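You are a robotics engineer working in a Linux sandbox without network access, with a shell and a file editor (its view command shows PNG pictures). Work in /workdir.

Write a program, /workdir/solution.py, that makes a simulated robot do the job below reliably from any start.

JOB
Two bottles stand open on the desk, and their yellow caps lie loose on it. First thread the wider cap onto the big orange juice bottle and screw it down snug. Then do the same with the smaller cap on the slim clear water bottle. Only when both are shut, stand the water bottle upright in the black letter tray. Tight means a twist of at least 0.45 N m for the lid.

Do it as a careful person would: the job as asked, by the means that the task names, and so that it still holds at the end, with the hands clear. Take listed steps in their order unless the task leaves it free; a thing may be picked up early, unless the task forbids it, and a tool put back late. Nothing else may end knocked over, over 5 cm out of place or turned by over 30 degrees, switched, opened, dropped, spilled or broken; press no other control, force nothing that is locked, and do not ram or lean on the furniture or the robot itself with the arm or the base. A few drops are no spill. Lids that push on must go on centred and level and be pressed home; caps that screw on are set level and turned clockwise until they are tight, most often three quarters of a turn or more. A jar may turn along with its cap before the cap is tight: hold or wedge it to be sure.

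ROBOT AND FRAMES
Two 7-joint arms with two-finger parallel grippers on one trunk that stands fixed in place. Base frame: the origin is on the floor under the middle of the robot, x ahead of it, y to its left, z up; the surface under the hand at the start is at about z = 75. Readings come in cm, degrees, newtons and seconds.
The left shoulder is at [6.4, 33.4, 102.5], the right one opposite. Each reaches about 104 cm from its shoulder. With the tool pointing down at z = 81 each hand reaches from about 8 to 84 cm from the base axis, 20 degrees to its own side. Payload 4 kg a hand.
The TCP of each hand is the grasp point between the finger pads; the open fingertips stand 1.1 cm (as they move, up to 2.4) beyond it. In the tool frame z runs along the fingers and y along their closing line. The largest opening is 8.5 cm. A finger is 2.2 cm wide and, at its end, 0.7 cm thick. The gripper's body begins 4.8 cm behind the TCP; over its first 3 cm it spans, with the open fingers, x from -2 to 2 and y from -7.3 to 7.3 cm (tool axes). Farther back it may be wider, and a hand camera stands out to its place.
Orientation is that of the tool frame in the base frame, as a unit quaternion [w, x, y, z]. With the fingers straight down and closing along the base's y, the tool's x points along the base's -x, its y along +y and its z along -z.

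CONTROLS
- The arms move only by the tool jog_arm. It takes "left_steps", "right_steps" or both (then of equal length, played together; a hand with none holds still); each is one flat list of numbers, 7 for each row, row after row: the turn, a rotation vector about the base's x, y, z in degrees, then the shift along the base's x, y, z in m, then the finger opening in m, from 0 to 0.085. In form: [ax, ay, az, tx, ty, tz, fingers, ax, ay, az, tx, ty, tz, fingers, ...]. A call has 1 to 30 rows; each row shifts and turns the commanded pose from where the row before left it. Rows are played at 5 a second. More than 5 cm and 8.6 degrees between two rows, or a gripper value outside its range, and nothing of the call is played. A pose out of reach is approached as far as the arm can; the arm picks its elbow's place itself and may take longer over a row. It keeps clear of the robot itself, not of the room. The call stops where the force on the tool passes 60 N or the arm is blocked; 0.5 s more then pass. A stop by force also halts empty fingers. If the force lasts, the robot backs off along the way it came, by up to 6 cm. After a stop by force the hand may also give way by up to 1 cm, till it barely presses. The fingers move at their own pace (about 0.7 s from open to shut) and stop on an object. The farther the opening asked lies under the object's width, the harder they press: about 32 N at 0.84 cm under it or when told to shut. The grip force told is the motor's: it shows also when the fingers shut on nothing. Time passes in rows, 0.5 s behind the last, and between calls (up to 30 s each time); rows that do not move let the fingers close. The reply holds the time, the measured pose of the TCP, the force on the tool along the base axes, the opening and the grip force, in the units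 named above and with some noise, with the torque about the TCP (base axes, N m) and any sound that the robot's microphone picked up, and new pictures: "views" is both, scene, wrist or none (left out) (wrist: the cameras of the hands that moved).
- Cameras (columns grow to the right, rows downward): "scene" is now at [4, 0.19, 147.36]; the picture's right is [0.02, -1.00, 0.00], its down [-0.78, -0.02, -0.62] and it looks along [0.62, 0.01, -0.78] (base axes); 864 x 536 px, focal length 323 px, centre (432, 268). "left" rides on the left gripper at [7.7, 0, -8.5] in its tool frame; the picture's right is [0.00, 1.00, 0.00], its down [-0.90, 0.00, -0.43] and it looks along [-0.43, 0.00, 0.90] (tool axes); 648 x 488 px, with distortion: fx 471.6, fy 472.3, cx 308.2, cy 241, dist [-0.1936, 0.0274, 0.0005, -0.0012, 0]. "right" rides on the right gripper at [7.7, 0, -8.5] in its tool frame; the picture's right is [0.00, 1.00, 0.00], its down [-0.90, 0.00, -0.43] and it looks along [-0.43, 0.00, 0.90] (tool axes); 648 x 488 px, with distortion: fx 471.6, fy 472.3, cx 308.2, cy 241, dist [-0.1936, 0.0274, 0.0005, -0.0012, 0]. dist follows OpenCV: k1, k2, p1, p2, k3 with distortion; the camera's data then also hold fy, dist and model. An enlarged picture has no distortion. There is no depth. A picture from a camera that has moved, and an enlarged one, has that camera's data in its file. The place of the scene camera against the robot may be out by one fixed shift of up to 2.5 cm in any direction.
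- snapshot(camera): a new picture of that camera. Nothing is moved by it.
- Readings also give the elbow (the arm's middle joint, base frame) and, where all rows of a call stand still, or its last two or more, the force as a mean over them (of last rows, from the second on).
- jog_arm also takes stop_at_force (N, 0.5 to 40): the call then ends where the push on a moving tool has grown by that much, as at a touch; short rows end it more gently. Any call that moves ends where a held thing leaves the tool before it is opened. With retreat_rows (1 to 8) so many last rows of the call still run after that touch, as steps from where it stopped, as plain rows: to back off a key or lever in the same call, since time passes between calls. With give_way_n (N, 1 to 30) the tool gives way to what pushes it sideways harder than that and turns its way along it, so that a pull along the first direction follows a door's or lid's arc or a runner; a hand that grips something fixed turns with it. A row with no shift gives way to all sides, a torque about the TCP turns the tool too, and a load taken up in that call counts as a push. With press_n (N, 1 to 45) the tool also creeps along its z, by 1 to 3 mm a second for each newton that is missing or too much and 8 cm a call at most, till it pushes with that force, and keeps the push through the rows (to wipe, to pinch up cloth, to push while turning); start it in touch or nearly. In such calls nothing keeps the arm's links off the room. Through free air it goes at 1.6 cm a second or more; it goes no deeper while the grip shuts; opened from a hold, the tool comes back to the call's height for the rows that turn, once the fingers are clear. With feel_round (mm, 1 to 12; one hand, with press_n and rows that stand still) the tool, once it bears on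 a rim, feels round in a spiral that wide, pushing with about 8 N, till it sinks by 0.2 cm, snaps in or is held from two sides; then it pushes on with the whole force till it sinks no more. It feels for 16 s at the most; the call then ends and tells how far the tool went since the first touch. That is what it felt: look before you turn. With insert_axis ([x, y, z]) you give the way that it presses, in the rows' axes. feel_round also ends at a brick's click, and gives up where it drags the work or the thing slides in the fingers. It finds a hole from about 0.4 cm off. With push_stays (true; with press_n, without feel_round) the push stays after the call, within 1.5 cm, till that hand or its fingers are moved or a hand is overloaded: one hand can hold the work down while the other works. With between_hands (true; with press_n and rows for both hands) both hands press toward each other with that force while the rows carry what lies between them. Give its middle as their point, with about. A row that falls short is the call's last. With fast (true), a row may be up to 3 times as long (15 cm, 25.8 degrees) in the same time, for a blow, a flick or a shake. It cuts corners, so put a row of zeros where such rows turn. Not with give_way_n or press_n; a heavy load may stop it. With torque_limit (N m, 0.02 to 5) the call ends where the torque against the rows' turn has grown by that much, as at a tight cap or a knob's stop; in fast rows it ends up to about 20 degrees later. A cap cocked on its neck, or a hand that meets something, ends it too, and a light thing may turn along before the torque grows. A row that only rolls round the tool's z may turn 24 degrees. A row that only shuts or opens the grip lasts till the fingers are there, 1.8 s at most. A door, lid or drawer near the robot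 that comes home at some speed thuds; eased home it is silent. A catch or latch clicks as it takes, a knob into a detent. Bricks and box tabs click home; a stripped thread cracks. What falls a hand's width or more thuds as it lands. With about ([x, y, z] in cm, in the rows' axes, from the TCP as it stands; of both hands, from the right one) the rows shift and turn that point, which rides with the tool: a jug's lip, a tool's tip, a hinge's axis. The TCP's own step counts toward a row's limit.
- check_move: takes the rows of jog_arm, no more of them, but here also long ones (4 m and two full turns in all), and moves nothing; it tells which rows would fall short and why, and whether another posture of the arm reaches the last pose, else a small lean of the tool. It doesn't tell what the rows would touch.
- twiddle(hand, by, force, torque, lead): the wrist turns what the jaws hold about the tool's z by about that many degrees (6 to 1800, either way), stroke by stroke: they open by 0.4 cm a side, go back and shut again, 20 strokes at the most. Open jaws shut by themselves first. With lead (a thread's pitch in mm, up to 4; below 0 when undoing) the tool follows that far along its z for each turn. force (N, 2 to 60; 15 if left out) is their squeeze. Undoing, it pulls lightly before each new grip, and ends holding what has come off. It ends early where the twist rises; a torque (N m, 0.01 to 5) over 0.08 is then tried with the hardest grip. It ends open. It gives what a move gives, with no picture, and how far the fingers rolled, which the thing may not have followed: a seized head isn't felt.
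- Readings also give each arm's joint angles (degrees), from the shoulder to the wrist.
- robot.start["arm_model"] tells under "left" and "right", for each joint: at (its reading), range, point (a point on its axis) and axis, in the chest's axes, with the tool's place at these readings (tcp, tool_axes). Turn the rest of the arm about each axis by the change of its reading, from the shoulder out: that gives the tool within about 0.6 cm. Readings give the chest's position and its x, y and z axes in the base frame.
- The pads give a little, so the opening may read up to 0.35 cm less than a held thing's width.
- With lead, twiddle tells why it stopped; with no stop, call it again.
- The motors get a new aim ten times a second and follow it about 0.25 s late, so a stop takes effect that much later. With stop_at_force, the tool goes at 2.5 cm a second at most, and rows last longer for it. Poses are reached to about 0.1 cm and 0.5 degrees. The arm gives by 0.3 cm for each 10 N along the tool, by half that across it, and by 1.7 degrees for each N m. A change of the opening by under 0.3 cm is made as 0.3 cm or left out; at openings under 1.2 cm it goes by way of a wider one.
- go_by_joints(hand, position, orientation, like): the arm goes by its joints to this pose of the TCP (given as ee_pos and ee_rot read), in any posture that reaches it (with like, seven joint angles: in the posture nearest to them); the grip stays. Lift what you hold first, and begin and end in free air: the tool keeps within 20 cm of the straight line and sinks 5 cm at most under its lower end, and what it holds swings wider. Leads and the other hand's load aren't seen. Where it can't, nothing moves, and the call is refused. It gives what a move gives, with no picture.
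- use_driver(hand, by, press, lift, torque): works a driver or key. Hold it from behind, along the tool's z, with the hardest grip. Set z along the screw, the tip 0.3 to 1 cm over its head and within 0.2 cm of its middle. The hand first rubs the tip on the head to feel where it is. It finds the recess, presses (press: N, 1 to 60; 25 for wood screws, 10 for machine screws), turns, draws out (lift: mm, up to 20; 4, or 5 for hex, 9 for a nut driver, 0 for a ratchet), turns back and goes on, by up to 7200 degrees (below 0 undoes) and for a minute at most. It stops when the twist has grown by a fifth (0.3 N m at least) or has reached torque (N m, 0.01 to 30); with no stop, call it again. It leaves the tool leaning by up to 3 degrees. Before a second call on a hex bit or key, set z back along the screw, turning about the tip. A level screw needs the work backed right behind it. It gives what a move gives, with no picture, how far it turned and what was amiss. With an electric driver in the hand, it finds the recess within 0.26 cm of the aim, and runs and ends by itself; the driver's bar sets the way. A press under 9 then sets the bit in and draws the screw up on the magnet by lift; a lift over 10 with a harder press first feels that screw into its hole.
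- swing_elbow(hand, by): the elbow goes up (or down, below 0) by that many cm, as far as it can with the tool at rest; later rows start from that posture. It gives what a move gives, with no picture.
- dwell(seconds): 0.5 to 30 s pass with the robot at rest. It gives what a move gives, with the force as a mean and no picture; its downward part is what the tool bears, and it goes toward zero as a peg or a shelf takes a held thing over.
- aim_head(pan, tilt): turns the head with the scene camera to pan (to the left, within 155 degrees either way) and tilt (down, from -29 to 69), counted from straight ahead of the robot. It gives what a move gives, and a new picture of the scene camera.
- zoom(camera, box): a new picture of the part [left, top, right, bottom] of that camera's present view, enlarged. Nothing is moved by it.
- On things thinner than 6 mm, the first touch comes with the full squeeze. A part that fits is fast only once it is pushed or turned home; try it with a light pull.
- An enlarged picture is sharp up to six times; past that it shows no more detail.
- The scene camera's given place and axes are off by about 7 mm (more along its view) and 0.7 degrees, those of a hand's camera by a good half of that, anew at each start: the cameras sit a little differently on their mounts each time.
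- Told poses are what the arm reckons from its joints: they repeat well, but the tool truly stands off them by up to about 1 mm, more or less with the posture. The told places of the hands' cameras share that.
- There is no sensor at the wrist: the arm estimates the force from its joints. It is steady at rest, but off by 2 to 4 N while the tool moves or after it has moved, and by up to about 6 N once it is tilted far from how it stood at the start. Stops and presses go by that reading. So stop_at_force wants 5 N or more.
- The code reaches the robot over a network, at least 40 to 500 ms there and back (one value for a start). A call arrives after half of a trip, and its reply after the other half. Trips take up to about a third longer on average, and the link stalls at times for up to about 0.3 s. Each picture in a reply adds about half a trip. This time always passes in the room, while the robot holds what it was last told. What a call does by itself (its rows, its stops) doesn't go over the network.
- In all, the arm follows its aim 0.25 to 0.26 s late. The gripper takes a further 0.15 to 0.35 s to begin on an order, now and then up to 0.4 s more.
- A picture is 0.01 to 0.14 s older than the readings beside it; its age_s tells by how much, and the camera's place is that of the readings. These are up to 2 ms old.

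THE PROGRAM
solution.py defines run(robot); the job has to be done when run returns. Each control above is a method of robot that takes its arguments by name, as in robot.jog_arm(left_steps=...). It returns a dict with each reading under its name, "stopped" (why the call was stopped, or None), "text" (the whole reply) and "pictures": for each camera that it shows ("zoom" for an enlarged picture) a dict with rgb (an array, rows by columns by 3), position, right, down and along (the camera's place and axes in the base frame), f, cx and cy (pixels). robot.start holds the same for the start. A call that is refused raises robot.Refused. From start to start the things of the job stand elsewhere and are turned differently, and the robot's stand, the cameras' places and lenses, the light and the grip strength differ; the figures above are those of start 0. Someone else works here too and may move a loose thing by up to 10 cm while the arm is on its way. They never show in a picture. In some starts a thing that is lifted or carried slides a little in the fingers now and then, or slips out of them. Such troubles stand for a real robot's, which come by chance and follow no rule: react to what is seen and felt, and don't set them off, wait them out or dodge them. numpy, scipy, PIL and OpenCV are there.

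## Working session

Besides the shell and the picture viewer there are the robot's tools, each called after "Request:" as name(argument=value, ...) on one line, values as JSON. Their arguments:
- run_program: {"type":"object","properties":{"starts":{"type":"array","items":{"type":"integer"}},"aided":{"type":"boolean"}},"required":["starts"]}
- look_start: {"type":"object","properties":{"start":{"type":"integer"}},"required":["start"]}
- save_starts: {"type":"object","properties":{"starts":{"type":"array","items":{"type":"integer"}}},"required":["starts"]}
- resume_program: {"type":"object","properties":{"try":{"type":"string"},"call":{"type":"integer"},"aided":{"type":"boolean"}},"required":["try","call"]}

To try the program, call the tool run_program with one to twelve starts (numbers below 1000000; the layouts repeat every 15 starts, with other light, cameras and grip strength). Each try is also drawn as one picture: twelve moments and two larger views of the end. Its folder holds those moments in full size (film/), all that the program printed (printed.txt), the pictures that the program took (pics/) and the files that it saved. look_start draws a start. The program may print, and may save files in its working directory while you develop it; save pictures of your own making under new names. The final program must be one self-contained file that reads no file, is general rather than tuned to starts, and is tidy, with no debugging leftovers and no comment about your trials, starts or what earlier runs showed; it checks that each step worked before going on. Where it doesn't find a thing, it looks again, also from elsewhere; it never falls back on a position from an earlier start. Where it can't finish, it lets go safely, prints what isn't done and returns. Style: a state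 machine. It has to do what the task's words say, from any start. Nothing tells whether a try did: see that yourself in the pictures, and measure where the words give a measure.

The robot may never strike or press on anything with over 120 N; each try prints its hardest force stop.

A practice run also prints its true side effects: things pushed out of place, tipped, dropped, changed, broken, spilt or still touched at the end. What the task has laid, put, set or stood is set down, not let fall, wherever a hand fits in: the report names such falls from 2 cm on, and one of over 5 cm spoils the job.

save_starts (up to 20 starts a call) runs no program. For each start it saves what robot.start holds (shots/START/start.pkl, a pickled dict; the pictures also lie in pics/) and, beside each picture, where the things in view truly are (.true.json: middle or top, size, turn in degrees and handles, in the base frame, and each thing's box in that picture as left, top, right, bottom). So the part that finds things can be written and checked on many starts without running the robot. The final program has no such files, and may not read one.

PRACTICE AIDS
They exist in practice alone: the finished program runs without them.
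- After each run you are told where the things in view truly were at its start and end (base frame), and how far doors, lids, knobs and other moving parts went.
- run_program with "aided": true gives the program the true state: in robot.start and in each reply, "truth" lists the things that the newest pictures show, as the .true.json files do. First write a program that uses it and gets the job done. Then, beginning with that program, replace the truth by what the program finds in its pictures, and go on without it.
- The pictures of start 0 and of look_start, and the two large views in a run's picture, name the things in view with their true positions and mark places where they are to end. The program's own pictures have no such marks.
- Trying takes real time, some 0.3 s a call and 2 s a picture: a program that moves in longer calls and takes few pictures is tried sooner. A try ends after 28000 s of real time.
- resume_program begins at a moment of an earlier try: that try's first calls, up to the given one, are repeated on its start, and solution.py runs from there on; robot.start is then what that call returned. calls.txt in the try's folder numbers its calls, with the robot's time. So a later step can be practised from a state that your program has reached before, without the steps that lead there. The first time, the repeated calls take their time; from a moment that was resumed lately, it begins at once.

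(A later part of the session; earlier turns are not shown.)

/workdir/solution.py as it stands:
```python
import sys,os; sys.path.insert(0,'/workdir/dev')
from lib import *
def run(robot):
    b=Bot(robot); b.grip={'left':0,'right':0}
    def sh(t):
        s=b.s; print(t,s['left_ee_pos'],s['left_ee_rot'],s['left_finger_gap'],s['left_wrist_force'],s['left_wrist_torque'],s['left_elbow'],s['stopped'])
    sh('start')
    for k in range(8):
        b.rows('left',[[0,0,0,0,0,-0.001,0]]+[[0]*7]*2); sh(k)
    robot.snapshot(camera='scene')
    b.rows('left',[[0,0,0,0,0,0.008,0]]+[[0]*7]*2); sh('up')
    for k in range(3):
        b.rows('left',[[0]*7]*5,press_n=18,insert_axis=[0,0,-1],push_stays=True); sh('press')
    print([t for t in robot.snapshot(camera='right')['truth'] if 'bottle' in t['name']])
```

View /workdir/start0/pics/000_scene.png

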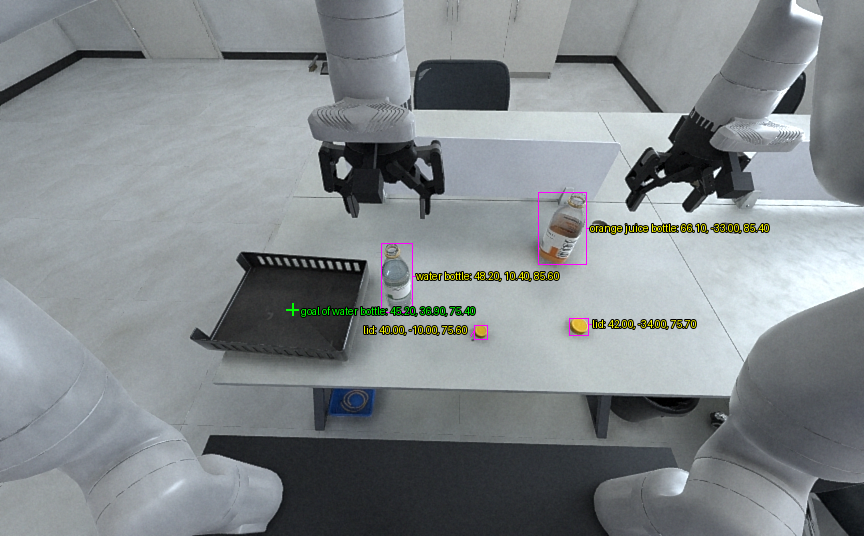

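```bash
cd /workdir && ls runs/013_start0 runs/013_start0/pics && cat runs/013_start0/calls.txt | head -80 && cat shots/0/pics/000_scene.true.json && python3 - <<'E'
import pickle
s=pickle.load(open('shots/0/start.pkl','rb'))
print(s.keys())
import pprint
pprint.pprint(s['arm_model'])
print(s['text'][:3000])
E
```

```text
runs/013_start0:
calls.txt
film
film.png
pics
printed.txt
solution.py

runs/013_start0/pics:
122_right.json
122_right.png
133_right.json
133_right.png
143_right.json
143_right.png
153_right.json
153_right.png
163_right.json
163_right.png
172_right.json
172_right.png
182_right.json
182_right.png
192_right.json
192_right.png
202_right.json
202_right.png
211_right.json
211_right.png
221_right.json
221_right.png
230_right.json
230_right.png
240_right.json
240_right.png
1 16.6 s go_by_joints
2 18.7 s jog_arm
3 19.7 s jog_arm
4 22.5 s jog_arm
5 23.5 s jog_arm
6 25.1 s jog_arm
7 26.2 s jog_arm
8 28.6 s jog_arm
9 29.6 s jog_arm
10 37.6 s go_by_joints
11 38.9 s jog_arm
12 39.9 s jog_arm
13 40.7 s jog_arm
14 41.7 s jog_arm
15 43.0 s jog_arm
16 44.0 s jog_arm
17 45.8 s jog_arm
18 47.0 s jog_arm
19 50.0 s jog_arm
20 52.0 s jog_arm
21 53.0 s jog_arm
22 53.8 s jog_arm
23 54.8 s jog_arm
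24 54.9 s snapshot
25 55.7 s jog_arm
26 56.6 s jog_arm
27 57.4 s jog_arm
28 58.4 s jog_arm
29 61.0 s jog_arm
30 62.8 s jog_arm
31 65.4 s jog_arm
32 67.9 s jog_arm
33 70.5 s jog_arm
34 73.1 s jog_arm
35 74.6 s jog_arm
36 76.2 s jog_arm
37 77.7 s jog_arm
38 79.8 s jog_arm
39 79.9 s snapshot
40 82.0 s jog_arm
41 83.6 s jog_arm
42 85.2 s jog_arm
43 85.3 s snapshot
44 86.9 s jog_arm
45 88.5 s jog_arm
46 90.1 s jog_arm
47 90.1 s snapshot
48 91.8 s jog_arm
49 93.3 s jog_arm
50 94.9 s jog_arm
51 95.0 s snapshot
52 96.6 s jog_arm
53 98.0 s jog_arm
54 99.0 s jog_arm
55 102.2 s jog_arm
56 103.9 s jog_arm
57 104.8 s jog_arm
58 105.8 s jog_arm
59 108.4 s jog_arm
60 109.7 s jog_arm
61 110.7 s jog_arm
62 111.4 s jog_arm
63 112.4 s jog_arm
64 113.6 s jog_arm
65 114.6 s jog_arm
66 115.4 s jog_arm
67 116.3 s jog_arm
68 119.5 s jog_arm
69 120.5 s jog_arm
70 121.3 s jog_arm
71 122.3 s jog_arm
72 135.6 s go_by_joints
73 137.5 s jog_arm
74 138.5 s jog_arm
75 141.3 s jog_arm
76 142.3 s jog_arm
77 144.1 s jog_arm
78 145.2 s jog_arm
79 147.6 s jog_arm
80 148.6 s jog_arm
{"time_s": 0.0, "things": [{"name": "orange juice bottle", "centre": [66.1, -33.0, 85.4], "size": [8.2, 8.2, 20.8], "yaw": 60.0, "tilt": 0, "foot_top_z": [75.0, 95.8], "box": [538, 192, 586, 264]}, {"name": "water bottle", "centre": [48.2, 10.4, 85.6], "size": [6.4, 6.4, 21.3], "yaw": 63.0, "tilt": 0, "foot_top_z": [75.0, 96.3], "box": [381, 243, 412, 312]}, {"name": "letter tray", "top": [45.2, 36.9, 75.4], "size": [24.0, 33.0], "yaw": 176.0}, {"name": "lid", "centre": [42.0, -34.0, 75.7], "size": [4.1, 4.1, 1.5], "yaw": 90.0, "tilt": 0, "foot_top_z": [75.0, 76.5], "box": [569, 318, 588, 335]}, {"name": "lid", "centre": [40.0, -10.0, 75.6], "size": [3.2, 3.2, 1.3], "yaw": 90.0, "tilt": 0, "foot_top_z": [75.0, 76.3], "box": [474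, 325, 487, 339]}]}dict_keys(['stopped', 'text', 'clock', 'left_ee_pos', 'left_ee_rot', 'left_wrist_force', 'left_wrist_torque', 'left_finger_gap', 'left_grasp_force', 'left_joint angles', 'left_elbow', 'right_ee_pos', 'right_ee_rot', 'right_wrist_force', 'right_wrist_torque', 'right_finger_gap', 'right_grasp_force', 'right_joint angles', 'right_elbow', 'chest position', 'chest axes', 'head pan, tilt', 'pictures', 'arm_model'])
{'left': {'at': [40.92, 12.12, 2.19, 69.31, -0.46, 98.48, 141.09],
          'axis': [[0.0, 0.0, -1.0],
                   [0.655, 0.7556, 0.0],
                   [0.1586, -0.1375, 0.9777],
                   [0.6263, 0.7795, 0.008],
                   [0.7701, -0.6203, 0.1492],
                   [0.6273, 0.7788, 0.0001],
                   [0.0015, -0.001, -1.0]],
          'point': [[6.0, 33.0, -12.84],
                    [6.35, 33.41, 0.0],
                    [10.11, 30.99, 20.57],
                    [13.05, 27.6, 41.13],
                    [28.7, 14.18, 44.24],
                    [36.84, 7.59, 45.82],
                    [36.86, 7.56, 29.07]],
          'range': [[-175.0, 175.0],
                    [-126.0, 126.0],
                    [-175.0, 175.0],
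                    [2.0, 145.0],
                    [-175.0, 175.0],
                    [-117.0, 117.0],
                    [-175.0, 175.0]],
          'slides': [False, False, False, False, False, False, False],
          'tcp': [36.88, 7.55, 14.87],
          'tool_axes': [[-1.0, -0.001, -0.0015],
                        [-0.001, 1.0, -0.001],
                        [0.0015, -0.001, -1.0]]},
 'right': {'at': [49.03, 21.22, 77.89, 82.75, -20.79, 92.35, -152.91],
           'axis': [[0.0, 0.0, 1.0],
                    [-0.7551, 0.6556, 0.0],
                    [-0.2373, -0.2733, -0.9322],
                    [0.4392, 0.8258, -0.3538],
                    [-0.8895, 0.4549, -0.0424],
                    [0.4553, 0.8903, 0.0009],
                    [-0.0016, -0.0002, 1.0]],
           'point': [[6.0, -33.0, -12.84],
                     [6.41, -33.35, 0.0],
                     [11.88, -28.02, 19.61],
                     [17.15, -21.75, 39.0],
                     [35.97, -30.7, 39.66],
                     [45.4, -35.51, 40.11],
                     [45.44, -35.49, 23.36]],
           'range': [[-175.0, 175.0],
                     [-126.0, 126.0],
                     [-175.0, 175.0],
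                     [2.0, 145.0],
                     [-175.0, 175.0],
                     [-117.0, 117.0],
                     [-175.0, 175.0]],
           'slides': [False, False, False, False, False, False, False],
           'tcp': [45.46, -35.48, 9.16],
           'tool_axes': [[-1.0, -0.0002, -0.0016],
                         [-0.0002, 1.0, 0.0002],
                         [0.0016, 0.0002, -1.0]]}}
clock: 0.0
left_ee_pos: [36.89, 7.56, 117.35]
left_ee_rot: [0.001, -0.001, 1.0, -0.001]
left_wrist_force: [0.0, 0.0, 0.0]
left_wrist_torque: [0.0, 0.0, 0.0]
left_finger_gap: 8.51
left_grasp_force: 0.1
left_joint angles: [40.9, 12.1, 2.2, 69.3, -0.5, 98.5, 141.1]
left_elbow: [13.01, 27.59, 143.61]
right_ee_pos: [45.47, -35.47, 111.64]
right_ee_rot: [0.001, 0.0, 1.0, 0.0]
right_wrist_force: [0.0, 0.0, 0.0]
right_wrist_torque: [0.0, 0.0, 0.0]
right_finger_gap: 8.51
right_grasp_force: 0.1
right_joint angles: [49.0, 21.2, 77.9, 82.7, -20.8, 92.4, -152.9]
right_elbow: [17.2, -21.71, 141.51]
chest position: [-0.01, 0.02, 102.48]
chest axes: [[1.0, 0.0004, 0.0], [-0.0004, 1.0, 0.0], [0.0, 0.0, 1.0]]
head pan, tilt: [1.1, 51.7]
```

```bash
cd /workdir && cat runs/013_start0/solution.py; head -c 5000 runs/013_start0/printed.txt; echo; cat runs/012_start0/solution.py | head -120
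```

```text
import sys,os; sys.path.insert(0,'/workdir/dev')
from lib import *
def tr(robot,c):
    T=[t for t in robot.snapshot(camera='right')['truth'] if 'centre' in t and t['centre'][2]>80 and abs(t['centre'][0]-c[0])<3]
    bt=[t for t in T if t['name']!='lid'][0]; l=[t for t in T if t['name']=='lid'][0]
    return bt['centre'][:2],bt['yaw'],bt['tilt'],(bt['yaw']-l['yaw'])%360
def run(robot):
    b=Bot(robot); b.grip={'left':0,'right':0}; R=b.rot('right'); c=b.pos('left')*[1,1,0]
    b.rows('left',[[0]*7]*10,press_n=22,insert_axis=[0,0,-1],push_stays=True); b.show('left'); print(extra(b.s))
    b.move('right',c+[0,0,103],R); b.rows('right',[[0]*7]*2); b.move('right',c+[0,0,100],R); b.rows('right',[[0]*7]*2)
    b.move('right',c+[0,0,96],R,stop_at_force=7,step=0.25); b.rows('right',[[0]*7]*6,press_n=8); b.show('right'); b.show('left'); print(tr(robot,c))
    b.rows('right',[[0,0,-8,0,0,0,0]]*29,press_n=8)
    for k in range(24):
        b.rows('right',[[0,0,-1.5,0,0,0,0]]*2+[[0]*7]*2); s=b.s; S=[s]+[robot.dwell(seconds=.5) for _ in range(3)]
        print(3*k+235,'Tz %.2f L %.2f'%(np.mean([s['right_wrist_torque'][2] for s in S]),np.mean([s['left_wrist_torque'][2] for s in S])),s['left_finger_gap'],s['left_wrist_force'][2],s['right_wrist_force'][2],tr(robot,c) if k%2 else '')
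[178.1]  left p=[48.21 10.42 92.66] gap=4.08 gf=30.9 F=[-2.8, 4.4, 22.2] T=[0.61, 0.3, 0.42] q=[-8.2, 51.3, 3.3, 110.0, -77.3, 84.4, -18.2] stop=None
["left joints allow a turn about the tool's z of: [310.0, -160.0]", 'stops so far: 1']
[186.9]  right p=[48.18 10.36 98.11] gap=3.12 gf=32.3 F=[0.4, -1.6, 6.9] T=[-0.12, -0.06, 0.13] q=[41.5, 44.6, -10.7, 52.4, 7.9, 83.5, 139.9] stop=None
[186.9]  left p=[48.23 10.37 92.65] gap=4.08 gf=31.6 F=[-1.0, 3.4, 21.4] T=[0.42, 0.12, 0.16] q=[-8.2, 51.4, 3.2, 110.0, -77.4, 84.4, -18.0] stop=None
([48.2, 10.4], 63.0, 0, 334.0)
235 Tz 0.03 L 0.38 4.08 21.2 6.6 
238 Tz -0.01 L 0.53 4.08 20.6 6.9 ([48.2, 10.4], 63.0, 0, 212.0)
241 Tz 0.03 L 0.34 4.08 21.0 7.1 
244 Tz -0.01 L 0.56 4.05 20.5 5.3 ([48.2, 10.4], 63.0, 0, 218.0)
247 Tz 0.02 L 0.51 4.08 21.0 4.8 
250 Tz 0.10 L 0.24 4.08 20.5 5.7 ([48.2, 10.4], 63.0, 0, 224.0)
253 Tz 0.02 L 0.35 4.05 20.9 4.5 
256 Tz 0.12 L 0.35 4.05 20.7 6.1 ([48.2, 10.4], 63.0, 0, 229.0)
259 Tz 0.22 L 0.20 4.05 20.4 6.6 
262 Tz 0.20 L 0.13 4.05 20.6 5.4 ([48.2, 10.4], 62.0, 0, 233.0)
265 Tz 0.27 L 0.14 4.05 20.6 3.1 
268 Tz 0.43 L 0.04 4.05 20.4 6.4 ([48.2, 10.4], 62.0, 0, 238.0)
271 Tz 0.46 L -0.01 4.05 21.0 6.2 
274 Tz 0.47 L 0.06 4.05 21.4 6.2 ([48.2, 10.4], 62.0, 0, 244.0)
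277 Tz 0.49 L 0.12 4.05 21.9 5.0 
280 Tz 0.57 L 0.09 4.05 21.8 4.7 ([48.0, 10.4], 57.0, 0, 244.0)
283 Tz 0.72 L 0.07 4.01 22.9 7.2 
286 Tz 0.54 L 0.14 3.95 22.7 5.9 ([47.9, 10.5], 51.0, 0, 243.0)
289 Tz 0.40 L 0.01 3.91 22.8 6.1 
292 Tz 0.68 L -0.18 3.91 22.9 5.7 ([47.9, 10.6], 47.0, 0, 244.0)
295 Tz 0.68 L -0.16 3.91 22.8 4.2 
298 Tz 0.66 L -0.15 3.91 22.9 3.7 ([48.0, 10.6], 43.0, 0, 244.0)
301 Tz 0.61 L 0.03 3.91 21.1 4.8 
304 Tz 0.61 L 0.01 3.91 21.4 5.3 ([48.0, 10.6], 40.0, 0, 244.0)

import sys,os; sys.path.insert(0,'/workdir/dev')
from lib import *
def tr(robot,cam='right'):
    return [(t['name'][:5],t['centre'],t['yaw'],t['tilt']) for t in robot.snapshot(camera=cam)['truth'] if 'centre' in t and t['centre'][2]>80]
def mv(b,h,p,R,**k):
    b.move(h,p,R,**k); st=b.s['stopped']; b.rows(h,[[0]*6+[b.grip[h]]]*2)
    if st: print('STOP',st)
    if not st and np.linalg.norm(b.pos(h)-p)>0.07: b.move(h,p,R); b.rows(h,[[0]*6+[b.grip[h]]]*2)
def run(robot):
    b=Bot(robot)
    L=Arm(robot.start,'left'); Ra=Arm(robot.start,'right')
    for c,cap,az,pit,zh,yaw0 in (([66.1,-33,0],[42.,-34,0],-75,14,91.0,-20),([48.2,10.4,0],[40.,-10,0],-90,12,92.6,10)):
        c=np.array(c); cap=np.array(cap)
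        R=tool(yaw0); q=Ra.ik(cap+[0,0,110],R,np.array([10,20,0,90,0,70,160.])); b.joints('right',cap+[0,0,110],R,q)
        mv(b,'right',cap+[0,0,83],R,grip=5.5); mv(b,'right',cap+[0,0,77.5],R,stop_at_force=8)
        b.fingers('right',0); b.fingers('right',0); mv(b,'right',cap+[0,0,112],R)
        RL=tool(az,pit); d=rz(az)[:,0]; p=c-d*4+[0,0,112]
        q=best(L,c+[0,0,zh],RL,np.array(b.s['left_joint angles'])); q=L.ik(p,RL,q); print(q)
        b.joints('left',p,RL,q); mv(b,'left',c-d*4+[0,0,101],RL); mv(b,'left',c+[0,0,zh],RL); b.show('left')
        b.fingers('left',0); b.fingers('left',0); b.show('left'); b.rows('left',[[0]*7]*10,press_n=28 if az==-75 else 18,insert_axis=[0,0,-1]); b.show('left'); print(extra(b.s))
        mv(b,'right',c+[0,0,103],R); t=[t for t in tr(robot) if t[0]!='lid' and np.linalg.norm(t[1][:2]-c[:2])<3][0]; print(t)
        c=np.array([t[1][0],t[1][1],0]); mv(b,'right',c+[0,0,100],R)
        b.move('right',c+[0,0,96],R,stop_at_force=7,step=0.25); print(extra(b.s)); b.rows('right',[[0]*7]*6,press_n=8); b.show('right')
        for k in range(6):
            b.rows('right',[[0,0,-6,0,0,0,0]]*10,press_n=8,torque_limit=0.35); s=b.s; print(k,s['right_ee_pos'],s['right_wrist_force'],s['right_wrist_torque'][2],s['left_wrist_torque'][2],extra(s)[1:])
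            if b.s['stopped']: break
        for k in range(12):
            b.rows('right',[[0,0,-1.5,0,0,0,0]]*2+[[0]*7]*3); s=b.s
            print(3*k+3,'Tz',s['right_wrist_torque'][2],'L',s['left_wrist_torque'][2],s['left_finger_gap'],s['left_ee_pos'][2],s['left_wrist_force'][2],[(t[0],t[2],t[3]) for t in tr(robot) if abs(t[1][0]-c[0])<3] if k%3==2 else '',extra(s)[1:])
        b.fingers('right',5.2); s=b.s; print('open',s['right_wrist_torque'][2],s['left_wrist_torque'][2]); mv(b,'right',c+[0,0,112],b.rot('right')); mv(b,'right',[40,-50,115],b.rot('right'))
        b.fingers('left',8.5); mv(b,'left',c-d*4+[0,0,101],RL); mv(b,'left',p,RL)
        if az==-75: mv(b,'left',[50,20,115],tool(-90,30))
```

View /workdir/runs/013_start0/film.png

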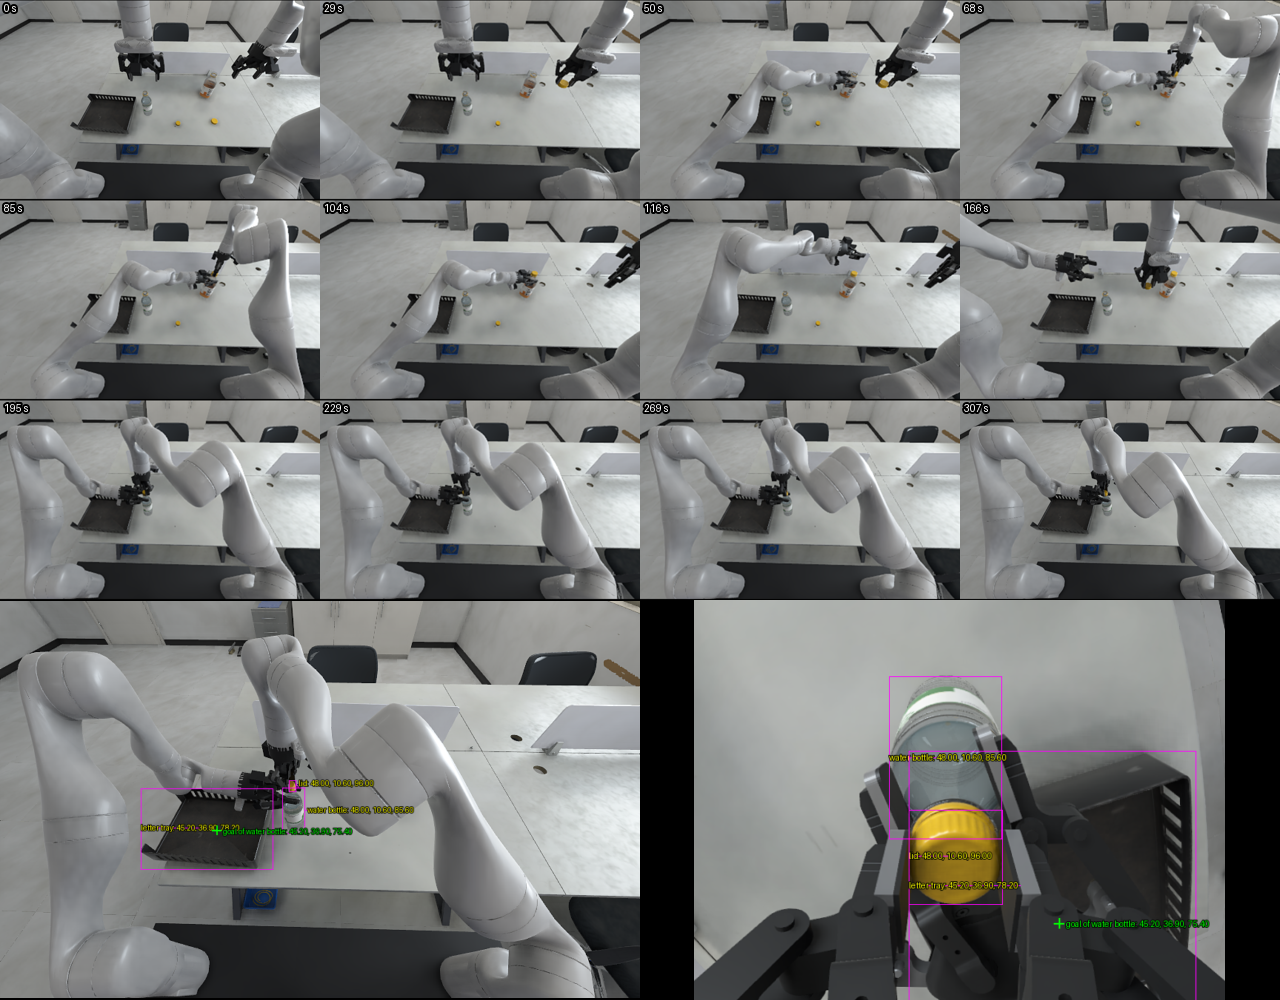

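```bash
cd /workdir && cat runs/014_start0/printed.txt; tail -20 runs/014_start0/calls.txt; head -c 3500 runs/012_start0/printed.txt
```

```text
start [66.11, -32.95, 91.0] [0.488, 0.48, 0.625, -0.375] 6.73 [-2.2, 0.3, 1.2] [0.51, -0.01, 0.3] [38.1, 10.5, 117.68] None
0 [66.11, -32.95, 91.01] [0.488, 0.48, 0.625, -0.375] 6.73 [-2.2, 0.4, 2.9] [0.49, 0.1, 0.28] [38.1, 10.5, 117.68] None
1 [66.11, -32.95, 91.01] [0.488, 0.481, 0.625, -0.375] 6.73 [-2.6, 0.6, 4.1] [0.54, -0.04, 0.33] [38.1, 10.5, 117.68] None
2 [66.11, -32.95, 91.01] [0.489, 0.481, 0.624, -0.376] 6.73 [-2.5, 0.9, 4.7] [0.42, -0.03, 0.32] [38.1, 10.5, 117.68] None
3 [66.11, -32.95, 91.01] [0.489, 0.481, 0.624, -0.376] 6.73 [-2.9, 1.2, 5.6] [0.54, 0.01, 0.3] [38.2, 10.49, 117.71] None
4 [66.11, -32.95, 91.01] [0.489, 0.481, 0.623, -0.376] 6.73 [-3.2, 1.7, 6.4] [0.49, 0.03, 0.29] [38.2, 10.49, 117.71] None
5 [66.11, -32.95, 91.01] [0.489, 0.481, 0.623, -0.376] 6.73 [-3.5, 1.9, 7.2] [0.51, 0.05, 0.32] [38.21, 10.49, 117.59] None
6 [66.11, -32.95, 91.01] [0.489, 0.48, 0.623, -0.377] 6.73 [-3.7, 2.2, 8.0] [0.52, 0.07, 0.31] [38.21, 10.49, 117.59] None
7 [66.12, -32.96, 91.01] [0.49, 0.48, 0.622, -0.377] 6.73 [-3.7, 2.3, 8.7] [0.5, 0.09, 0.31] [38.21, 10.49, 117.59] None
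up [66.11, -32.96, 91.02] [0.489, 0.48, 0.624, -0.375] 6.73 [-2.7, 1.0, 3.4] [0.45, -0.04, 0.29] [38.09, 10.5, 117.68] None
press [66.16, -33.01, 91.02] [0.493, 0.478, 0.62, -0.38] 6.73 [-4.8, 4.8, 17.0] [0.57, 0.24, 0.35] [38.3, 10.49, 117.28] None
press [66.17, -33.03, 91.02] [0.494, 0.478, 0.619, -0.38] 6.69 [-4.7, 4.0, 18.2] [0.56, 0.3, 0.25] [38.4, 10.5, 117.19] None
press [66.21, -33.06, 91.03] [0.493, 0.477, 0.619, -0.381] 6.69 [-4.5, 3.5, 18.1] [0.59, 0.39, 0.22] [38.4, 10.5, 117.19] None
[{'name': 'orange juice bottle', 'centre': [66.2, -33.1, 85.4], 'size': [8.2, 8.2, 20.8], 'yaw': 60.0, 'tilt': 1, 'foot_top_z': [75.0, 95.9]}, {'name': 'water bottle', 'centre': [48.2, 10.4, 85.6], 'size': [6.4, 6.4, 21.3], 'yaw': 63.0, 'tilt': 0, 'foot_top_z': [75.0, 96.3]}]
13 40.7 s jog_arm
14 41.7 s jog_arm
15 43.0 s jog_arm
16 44.0 s jog_arm
17 45.8 s jog_arm
18 47.0 s jog_arm
19 48.1 s jog_arm
20 49.3 s jog_arm
21 50.5 s jog_arm
22 51.7 s jog_arm
23 52.9 s jog_arm
24 54.0 s jog_arm
25 55.2 s jog_arm
26 56.4 s jog_arm
27 56.5 s snapshot
28 57.7 s jog_arm
29 59.3 s jog_arm
30 60.9 s jog_arm
31 62.5 s jog_arm
32 62.5 s snapshot
[ 36.09  48.56   7.26  61.65  83.97 -44.   104.27]
[44.0]  left p=[ 66.08 -32.94  90.98] gap=8.51 gf=0.0 F=[-2.1, 0.3, 0.7] T=[0.5, 0.01, 0.32] q=[35.8, 68.7, 1.8, 58.8, 66.4, -43.4, 130.5] stop=None
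[47.0]  left p=[ 66.08 -32.92  91.  ] gap=6.73 gf=30.4 F=[-2.2, 0.3, 1.2] T=[0.51, -0.01, 0.3] q=[35.8, 68.7, 1.8, 58.9, 66.4, -43.5, 130.5] stop=None
[50.0]  left p=[ 66.28 -33.25  91.04] gap=6.73 gf=30.8 F=[-2.2, -0.3, 5.0] T=[0.78, 0.18, 0.3] q=[35.3, 70.2, 1.1, 57.8, 64.4, -45.2, 132.7] stop=stopped in row 10 (left hand): the arm was blocked; the commanded pose is now the measured one
["left joints allow a turn about the tool's z of: [50.0, -310.0]", 'stops so far: 1', 'stopped in row 10 (left hand): the arm was blocked; the commanded pose is now the measured one']
('orang', [66.3, -33.3, 85.5], 60.0, 1)
["right joints allow a turn about the tool's z of: [360.0, -20.0]", 'stops so far: 1', "stopped in row 10 (right hand): the force on the tool changed by as much as was asked; the commanded pose now lies on the row's line, as far along as the tool got"]
[62.8]  right p=[ 66.29 -33.29  98.36] gap=4.05 gf=32.1 F=[-0.9, -0.7, 6.9] T=[-0.01, -0.28, 0.18] q=[-4.9, 44.2, -11.3, 52.9, 8.3, 83.3, 155.8] stop=None
0 [66.27, -33.32, 97.41] [-1.0, 0.9, 6.0] -0.02 0.31 ['stops so far: 1']
1 [66.3, -33.35, 97.36] [-2.1, 0.1, 7.9] 0.06 0.31 ['stops so far: 1']
2 [66.31, -33.32, 97.28] [-1.8, -0.9, 7.3] 0.04 0.29 ['stops so far: 1']
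3 [66.35, -33.38, 97.23] [-3.3, -1.3, 7.1] -0.03 0.27 ['stops so far: 1']
4 [66.31, -33.4, 97.2] [-0.8, 0.2, -0.3] -0.4 0.62 ['stops so far: 1', 'stopped in row 5 (right hand): the torque grew by the amount asked; the commanded pose is now the measured one']
3 Tz 0.32 L 0.01 6.52 91.17 5.4  ['stops so far: 1']
6 Tz 0.61 L 0.02 6.48 91.23 5.3  ['stops so far: 1']
9 Tz 0.51 L -0.12 6.29 91.42 5.0 [('orang', 55.0, 0), ('lid', -177.0, 0)] ['stops so far: 1']
12 Tz 0.43 L 0.0 6.08 91.59 8.1  ['stops so far: 1']
15 Tz 0.55 L -0.41 6.08 91.61 6.9  ['stops so far: 1']
18 Tz 0.72 L -0.51 6.08 91.61 7.0 [('orang', 52.0, 1), ('lid', 174.0, 1)] ['stops so far: 1']
21 Tz 0.74 L -0.59 6.08 91.61 7.1  ['stops so far: 1']
24 Tz 0.7 L -0.63 6.04 91.61 7.1  ['stops so far: 1']
27 Tz 0.85 L -0.62 6.04 91.62 7.2 [('orang', 51.0, 1), ('lid', 166.0, 1)] ['stops so far: 1']
30 Tz 0.95 L -0.66 6.04 91.64 7.9  ['stops so far: 1']
33 Tz 0.9 L -0.71 5.97 91.7 8.2  ['stops so far: 1']
36 Tz 0.73 L -0.28 5.87 91.82 7.7 [('orang', 45.0, 1), ('lid', 159.0, 1)] ['stops so far: 1']
open -0.15 0.43
[-11.05  28.77   6.44 103.1  -72.19  96.04 -45.12]
[172.1]  left p=[48.18 10.41 92.66] gap=8.51 gf=0.1 F=[-3.1, 1.8, 1.3] T=[0.36, -0.09, 0.43] q=[-8.0, 50.9, 3.5, 110.3, -77.3, 84.1, -18.3] stop=None
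[175.5]  left p=[48.13 10.42 92.67] gap=4.08 gf=31.8 F=[-2.2, 1.8, 2.4] T=[0.59, -0.08, 0.38] q=[-8.1, 50.8, 3.4, 110.5, -77.4, 84.1, -18.0] stop=None
[178.1]  left p=[48.2  10.41 92.66] gap=4.08 gf=31.6 F=[-3.0, 2.4, 18.3] T=[0.66, 0.22, 0.35] q=[-8.1, 51.2, 3.3, 110.1, -77.3, 84.3, -18.2] stop=None
["left joints allow a turn about the tool's z of: [310.0, -160.0]", 'stops so far: 1']
('water', [48.2, 10.4, 85.7], 63.0, 0)
["right joints allow a turn about the tool's z of: [340.0, -40.0]", 'stops so far: 1', "stopped in row 10 (right hand): the force on the tool changed by as much as was asked; the commanded pose now lies on the row's line, as far along as the tool got"]
[189.2]  right p=[48.18 10.37 98.13] gap=3.12 gf=31.8 F=[-0.6, -2.6, 7.1] T=[-0.21, 0.03, 0.01]
```

```bash
cd /workdir && cat > src/a_head.py <<'E'
"""Cap the juice bottle, cap the water bottle, then stand the water bottle in the letter tray.

The left hand steadies a bottle by its stiff shoulder while the right hand screws the cap on.
Lengths are in cm, angles in degrees, forces in N and torques in N m, all in the base frame.
"""
import itertools
import math
from dataclasses import dataclass

import cv2
import numpy as np
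from scipy.spatial.transform import Rotation

DESK = 75.0
UP = np.array([0.0, 0.0, 1.0])
SEARCH_AREA = (14.0, 90.0, -66.0, 62.0)
TRAY_HALF = np.array([12.75, 17.25])
TRAY_FLOOR = DESK + 0.4
TRAY_RIM = DESK + 6.5
PARTITION_TOP = DESK + 22.0


@dataclass(frozen=True)
class Mark:
    """The yellow upright cylinder by which a thing is found: a cap, or the ring under a bottle's thread."""
    radius: float
    low: float
    high: float
    hollow: bool = False


@dataclass(eq=False)
class Thing:
    name: str
    mark: Mark
    outline: tuple       # (heights, radii) of a solid that holds the thing at any turn
    grip_height: float   # where the fingertips take it from above
    width: float         # the opening that they read there
    xy: np.ndarray = None

    @property
    def radius(self):
        return self.outline[1][0]


@dataclass(eq=False)
class Bottle(Thing):
    cap: Thing = None
    hold_height: float = 0.0   # height of the steadying hand
    hold_gap: tuple = ()       # openings at which that hand is on the stiff part of the shoulder
    seat: float = 0.0          # height of the cap's lower edge when it rests on the thread
    twist: float = 0.0         # torque to tighten the cap with
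    capped: bool = False
    tight: bool = False

    def wear_cap(self):
        low = self.seat - 0.28
        self.mark = Mark(self.cap.mark.radius, low, low + self.cap.mark.high - DESK)
        self.width, self.cap.xy, self.capped = self.cap.width, None, True


def make_bottles():
    wide = Thing("wide cap", Mark(1.92, DESK, DESK + 1.45), ((DESK + 1.5,), (2.1,)), DESK + 0.25, 4.05)
    small = Thing("small cap", Mark(1.47, DESK, DESK + 1.25), ((DESK + 1.3,), (1.7,)), DESK + 0.25, 3.15)
    juice = Bottle("juice bottle", Mark(1.98, DESK + 19.1, DESK + 19.55, hollow=True),
                   ((DESK + 12.5, DESK + 18.3, DESK + 21.3), (4.9, 2.2, 2.2)), DESK + 18.8, 3.6,
                   cap=wide, hold_height=DESK + 16.0, hold_gap=(5.0, 7.8), seat=DESK + 19.97, twist=0.8)
    water = Bottle("water bottle", Mark(1.53, DESK + 19.7, DESK + 20.15, hollow=True),
                   ((DESK + 13.5, DESK + 18.7, DESK + 21.7), (3.3, 1.7, 1.7)), DESK + 19.5, 2.64,
                   cap=small, hold_height=DESK + 17.7, hold_gap=(3.4, 4.6), seat=DESK + 20.65, twist=0.65)
    return juice, water


class Trouble(Exception):
    """A step did not work out; the state machine lets go and takes stock again."""


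def at_height(xy, z):
    return np.array([xy[0], xy[1], z], float)


def heading(angle):
    return np.array([math.cos(math.radians(angle)), math.sin(math.radians(angle))])


def bearing(vector):
    return math.degrees(math.atan2(vector[1], vector[0]))


def distance(a, b):
    return float(np.linalg.norm(np.asarray(a)[:2] - np.asarray(b)[:2]))


def turned(axis, angle):
    """Rotation matrices about a base axis, for one angle or an array of them."""
    angle = np.radians(angle)
    i, j = {"x": (1, 2), "y": (2, 0), "z": (0, 1)}[axis]
    out = np.zeros(np.shape(angle) + (3, 3))
    out[..., i, i] = out[..., j, j] = np.cos(angle)
    out[..., j, i] = np.sin(angle)
    out[..., i, j] = -np.sin(angle)
    out[..., 3 - i - j, 3 - i - j] = 1.0
    return out


def attitude(yaw, pitch=90.0, roll=0.0):
    """Tool axes for fingers that point towards yaw and pitch down; at roll 0 the camera hangs below."""
    return turned("z", yaw) @ turned("y", pitch - 90.0) @ np.diag([-1.0, 1.0, -1.0]) @ turned("z", roll)


E
cat > src/c_geometry.py <<'E'
# ---------------------------------------------------------------- the arms' geometry

SHOULDER = {"left": np.array([6.0, 33.0, 102.5]), "right": np.array([6.0, -33.0, 102.5])}
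JOINT_SENSE = {"left": np.array([-1, 1, 1, 1, 1, 1, 1]), "right": np.array([1, 1, -1, 1, -1, 1, -1])}
JOINT_LOW = np.array([-175.0, -126.0, -175.0, 12.0, -175.0, -117.0, -175.0])
JOINT_HIGH = np.array([175.0, 126.0, 175.0, 145.0, 175.0, 117.0, 175.0])
UPPER_ARM, FOREARM, HAND = 42.1, 31.4, 30.95
FLANGE = np.diag([-1.0, -1.0, 1.0])
SWIVELS = np.radians(np.arange(-75.0, 76.0, 15.0))
OPEN = 8.5
FINGER_REACH = 2.22


def euler_angles(matrix, sign):
    """z-y-z angles of rotation matrices, with the middle one of the given sign."""
    return np.degrees(np.stack([np.arctan2(sign * matrix[:, 1, 2], sign * matrix[:, 0, 2]),
                                sign * np.arccos(np.clip(matrix[:, 2, 2], -1.0, 1.0)),
                                np.arctan2(sign * matrix[:, 2, 1], -sign * matrix[:, 2, 0])], axis=1))


def postures(side, position, rotation):
    """Joint angles that give a pose: one row for each elbow swivel and branch. None if out of reach."""
    wrist = position - HAND * rotation[:, 2] - SHOULDER[side]
    span = np.linalg.norm(wrist)
    bend = (span ** 2 - UPPER_ARM ** 2 - FOREARM ** 2) / (2.0 * UPPER_ARM * FOREARM)
    if abs(bend) > 0.999:
        return None
    along = wrist / span
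    across = np.cross(along, UP) / np.linalg.norm(np.cross(along, UP))
    outward = np.outer(np.cos(SWIVELS), np.cross(across, along)) + np.outer(np.sin(SWIVELS), across)
    foot = (UPPER_ARM ** 2 - FOREARM ** 2 + span ** 2) / (2.0 * span)
    upper = (foot * along + math.sqrt(UPPER_ARM ** 2 - foot ** 2) * outward) / UPPER_ARM
    hinge = np.cross(outward, along)
    frame = np.stack([np.cross(hinge, upper), hinge, upper], axis=2)
    elbow = math.degrees(math.acos(bend))
    in_forearm = np.swapaxes(frame @ turned("y", elbow), 1, 2) @ rotation @ FLANGE
    rows = [np.column_stack([euler_angles(frame, first), np.full(len(SWIVELS), elbow), euler_angles(in_forearm, last)])
            for first in (1, -1) for last in (1, -1)]
    return np.concatenate(rows) * JOINT_SENSE[side]


def hand_spheres(gap):
    """Spheres (x, y, z, radius) in the tool frame that cover the gripper, its camera and the wrist."""
    half = gap / 2.0
    paired = [(0.0, half + 0.7, 1.0, 1.3), (0.0, half + 0.8, -1.0, 1.4), (0.0, half + 1.7, -3.0, 2.0),
              (0.0, 5.2, -5.5, 2.2), (0.0, 5.2, -7.5, 2.2), (5.7, 2.5, -15.5, 2.5)]
    single = [(0.0, 0.0, -7.5, 2.8), (-4.2, 0.0, -9.4, 2.1), (-4.2, 0.0, -11.2, 2.1), (8.0, 0.0, -10.2, 2.4),
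              (0.0, 0.0, -12.0, 4.0), (0.0, 0.0, -15.0, 4.0), (0.0, 0.0, -18.0, 4.3), (0.0, 0.0, -22.0, 5.0),
              (0.0, 0.0, -26.0, 5.5), (0.0, 0.0, -31.0, 6.5)]
    return np.array(paired + [(x, -y, z, r) for x, y, z, r in paired] + single)


def skeleton(side, joints):
    """Elbow, wrist and tool axes for rows of joint angles."""
    q = np.atleast_2d(joints) * JOINT_SENSE[side]
    upper = turned("z", q[:, 0]) @ turned("y", q[:, 1]) @ turned("z", q[:, 2])
    fore = upper @ turned("y", q[:, 3])
    elbow = SHOULDER[side] + UPPER_ARM * upper[:, :, 2]
    rotation = fore @ turned("z", q[:, 4]) @ turned("y", q[:, 5]) @ turned("z", q[:, 6]) @ FLANGE
    return elbow, elbow + FOREARM * fore[:, :, 2], rotation


def body(side, joints, gap):
    """Centres and radii of spheres that cover an arm, for rows of joint angles."""
    elbow, wrist, rotation = skeleton(side, joints)
    hand = hand_spheres(gap)
    centres = [wrist[:, None] + (hand[:, :3] + HAND * UP) @ np.swapaxes(rotation, 1, 2)]
    for start, end, shares in ((elbow, wrist, (0.0, 0.25, 0.5, 0.75)), (SHOULDER[side], elbow, (0.45, 0.65, 0.85))):
        centres += [(start + share * (end - start))[:, None] for share in shares]
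    return np.concatenate(centres, axis=1), np.concatenate([hand[:, 3], np.full(7, 7.5)])


class Desk:
    """What is known to stand on the desk."""

    def __init__(self, things):
        self.things = things
        self.tray_xy, self.tray_yaw = None, 0.0

    def standing(self, but=()):
        return [thing for thing in self.things if thing.xy is not None and thing not in but]

    def outside_tray(self, points):
        """Level distance of points from the tray's walls; below 0 inside them."""
        if self.tray_xy is None:
            return np.full(np.shape(points)[:-1], 50.0)
        beyond = np.abs((points[..., :2] - self.tray_xy) @ turned("z", self.tray_yaw)[:2, :2]) - TRAY_HALF
        return np.linalg.norm(np.maximum(beyond, 0.0), axis=-1) + np.minimum(beyond.max(axis=-1), 0.0)

    def clearance(self, centres, radii, but=()):
        """Least room between each row of spheres and the things, the tray, the partition and the trunk."""
        x, y, z = np.moveaxis(centres, -1, 0)
        partition = max([84.0] + [thing.xy[0] + thing.radius + 3.0 for thing in self.standing()])
        rooms = [np.hypot(np.maximum(partition - x, 0.0), np.maximum(z - PARTITION_TOP, 0.0)),
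                 np.hypot(np.maximum(self.outside_tray(centres), 0.0), np.maximum(z - TRAY_RIM, 0.0)),
                 np.hypot(x, y) - 9.0]
        for thing in self.standing(but):
            heights, widths = thing.outline
            aside = np.hypot(x - thing.xy[0], y - thing.xy[1]) - np.interp(z - 0.4 * radii, heights, widths)
            rooms.append(np.hypot(np.maximum(aside, 0.0), np.maximum(z - heights[-1], 0.0)))
        return (np.min(rooms, axis=0) - radii).min(axis=-1)

    def floor_room(self, points, thing, tray=True):
        """Level room that thing would have round it, standing at each of points."""
        rooms = [np.linalg.norm(points - other.xy, axis=-1) - other.radius for other in self.standing([thing])]
        rooms.append(self.outside_tray(points) - 1.0 if tray else np.full(np.shape(points)[:-1], 50.0))
        return np.min(rooms, axis=0) - thing.radius

    def route(self, thing, goal, tray=True):
        """Corners of a way along which thing passes its neighbours, or None."""
        needed = min(2.5, self.floor_room(thing.xy, thing, tray) - 0.1, self.floor_room(goal, thing, tray) - 0.1)
        detours = [[thing.xy + reach * heading(angle)] for reach in (6, 12, 18, 24) for angle in range(0, 360, 20)]
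        ways = [[thing.xy] + via + [goal] for via in [[]] + detours if all(28.0 < p[0] < 78.0 for p in via)]
        for way in sorted(ways, key=lambda corners: sum(map(distance, corners, corners[1:]))):
            points = np.concatenate([np.linspace(a, b, 30) for a, b in zip(way, way[1:])])
            if self.floor_room(points, thing, tray).min() >= needed:
                return way
        return None


def room_between(first, second):
    """Least room between each row of the spheres first and all the spheres second."""
    gaps = np.linalg.norm(first[0][:, :, None] - second[0].reshape(-1, 3), axis=-1)
    return (gaps - first[1][:, None] - np.resize(second[1], gaps.shape[-1])).min(axis=(1, 2))


def fit(desk, side, poses, gap, but=(), others=None, margin=1.0):
    """The postures in which an arm can pass through poses, best first, as (merit, joint angles at each pose)."""
    chain = [postures(side, *pose) for pose in poses]
    if any(rows is None for rows in chain):
        return []
    chain = np.stack(chain, axis=1)
    slack = np.minimum(chain - JOINT_LOW, JOINT_HIGH - chain).min(axis=(1, 2))
    smooth = np.abs(np.diff(chain, axis=1)).max(axis=(1, 2), initial=0.0) < 75.0
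    usable = np.flatnonzero((slack > 6.0) & smooth)
    if not len(usable):
        return []
    spheres = body(side, chain[usable].reshape(-1, 7), gap)
    room = desk.clearance(*spheres, but)
    if others is not None:
        room = np.minimum(room, room_between(spheres, others))
    room = room.reshape(len(usable), -1).min(axis=1)
    swivel = np.abs(np.degrees(SWIVELS))[usable % len(SWIVELS)]
    upright = np.abs(chain[usable, :, 5]).min(axis=1)
    merit = (6.0 * np.minimum(room, 4.0) + 0.6 * np.minimum(slack[usable], 25.0) - 0.12 * swivel
             + 0.3 * np.minimum(upright, 20.0) - 0.04 * np.abs(chain[usable, 0, :5]).sum(axis=1))
    return [(merit[i], chain[usable[i]]) for i in np.argsort(-merit) if room[i] >= margin]


E
python3 - <<'E'
import pickle,numpy as np
exec(open('src/a_head.py').read()+open('src/c_geometry.py').read())
np.set_printoptions(precision=1,suppress=True,linewidth=150)
for i in range(0,20,3):
    s=pickle.load(open(f'shots/{i}/start.pkl','rb'))
    for h in('left','right'):
        q=np.array(s[h+'_joint angles']); e,w,R=skeleton(h,q); p=w[0]+HAND*R[0][:,2]
        P=postures(h,np.array(s[h+'_ee_pos']),R[0]); e2,w2,R2=skeleton(h,P)
        print(i,h,p-s[h+'_ee_pos'],e[0]-s[h+'_elbow'],np.abs(w2+HAND*R2[:,:,2]-s[h+'_ee_pos']).max().round(4),np.abs(R2-R[0]).max().round(4),P[np.abs(P-q).sum(1).argmin()]-q, s['head pan, tilt'])
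E
```

```text
0 left [0.  0.1 0.1] [-0.3 -0.4  0.1] 0.0 0.0 [-1.5  0.1 -2.2 -0.   0.5 -0.1 -0.6] [1.1, 51.7]
0 right [-1.5 -0.3  0.5] [-1.2  0.2  0.2] 0.0 0.0 [-4.3  0.5 -5.9 -1.6  0.2 -0.7 -1.8] [1.1, 51.7]
3 left [ 0.4 -0.1 -0.1] [ 0.  -0.6 -0.1] 0.0 0.0 [ -8.3   0.9 -13.3   0.6   4.7   0.6  -4.4] [14.6, 56.9]
3 right [ 1.3  0.  -0.3] [ 0.9  0.5 -0.1] 0.0 0.0 [ -6.2   2.  -11.    1.5   2.9   1.5  -4.7] [14.6, 56.9]
6 left [ 0.5 -0.1 -0.1] [ 0.1 -0.7 -0.1] 0.0 0.0 [-5.8  0.4 -9.2  0.7  3.2  0.5 -3.2] [8.4, 50.7]
6 right [ 1.5 -0.  -0.7] [ 1.2  0.4 -0.3] 0.0 0.0 [-2.7 -2.8 -0.4  1.5 -2.9 -0.7  1.3] [8.4, 50.7]
9 left [ 0.4 -0.1 -0.1] [ 0.1 -0.6 -0. ] 0.0 0.0 [ -7.    0.6 -11.3   0.7   3.7   0.5  -3.5] [8.8, 50.5]
9 right [ 1.4 -0.  -0.5] [ 1.   0.4 -0.3] 0.0 0.0 [-3.3  1.2 -6.9  1.6  1.8  1.8 -3.4] [8.8, 50.5]
12 left [0.1 0.1 0.1] [-0.3 -0.4  0.1] 0.0 0.0 [-0.1 -0.  -0.5  0.2  0.3 -0.2 -0.3] [3.3, 54.2]
12 right [ 1.6 -0.1 -0.6] [ 1.3  0.4 -0.3] 0.0 0.0 [-3.4 -3.2 -0.4  1.7 -3.4 -1.1  1.8] [3.3, 54.2]
15 left [ 0.4 -0.1 -0.1] [-0.  -0.7 -0. ] 0.0 0.0 [13.4 -1.1 18.8  0.6 -4.5 -0.2  4.1] [3.2, 58.3]
15 right [-0.5  0.2  0.1] [0.2 0.6 0. ] 0.0 0.0 [-17.7   0.3 -20.6  -0.5   1.8  -0.2  -2.6] [3.2, 58.3]
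18 left [ 0.2  0.  -0. ] [-0.1 -0.5  0. ] 0.0 0.0 [ 5.4 -0.3  7.1  0.2 -1.5 -0.   1.3] [3.9, 48.6]
18 right [ 1.3 -0.  -0.3] [ 1.   0.4 -0.1] 0.0 0.0 [ -6.3   2.1 -11.5   1.4   2.9   1.5  -4.8] [3.9, 48.6]
```

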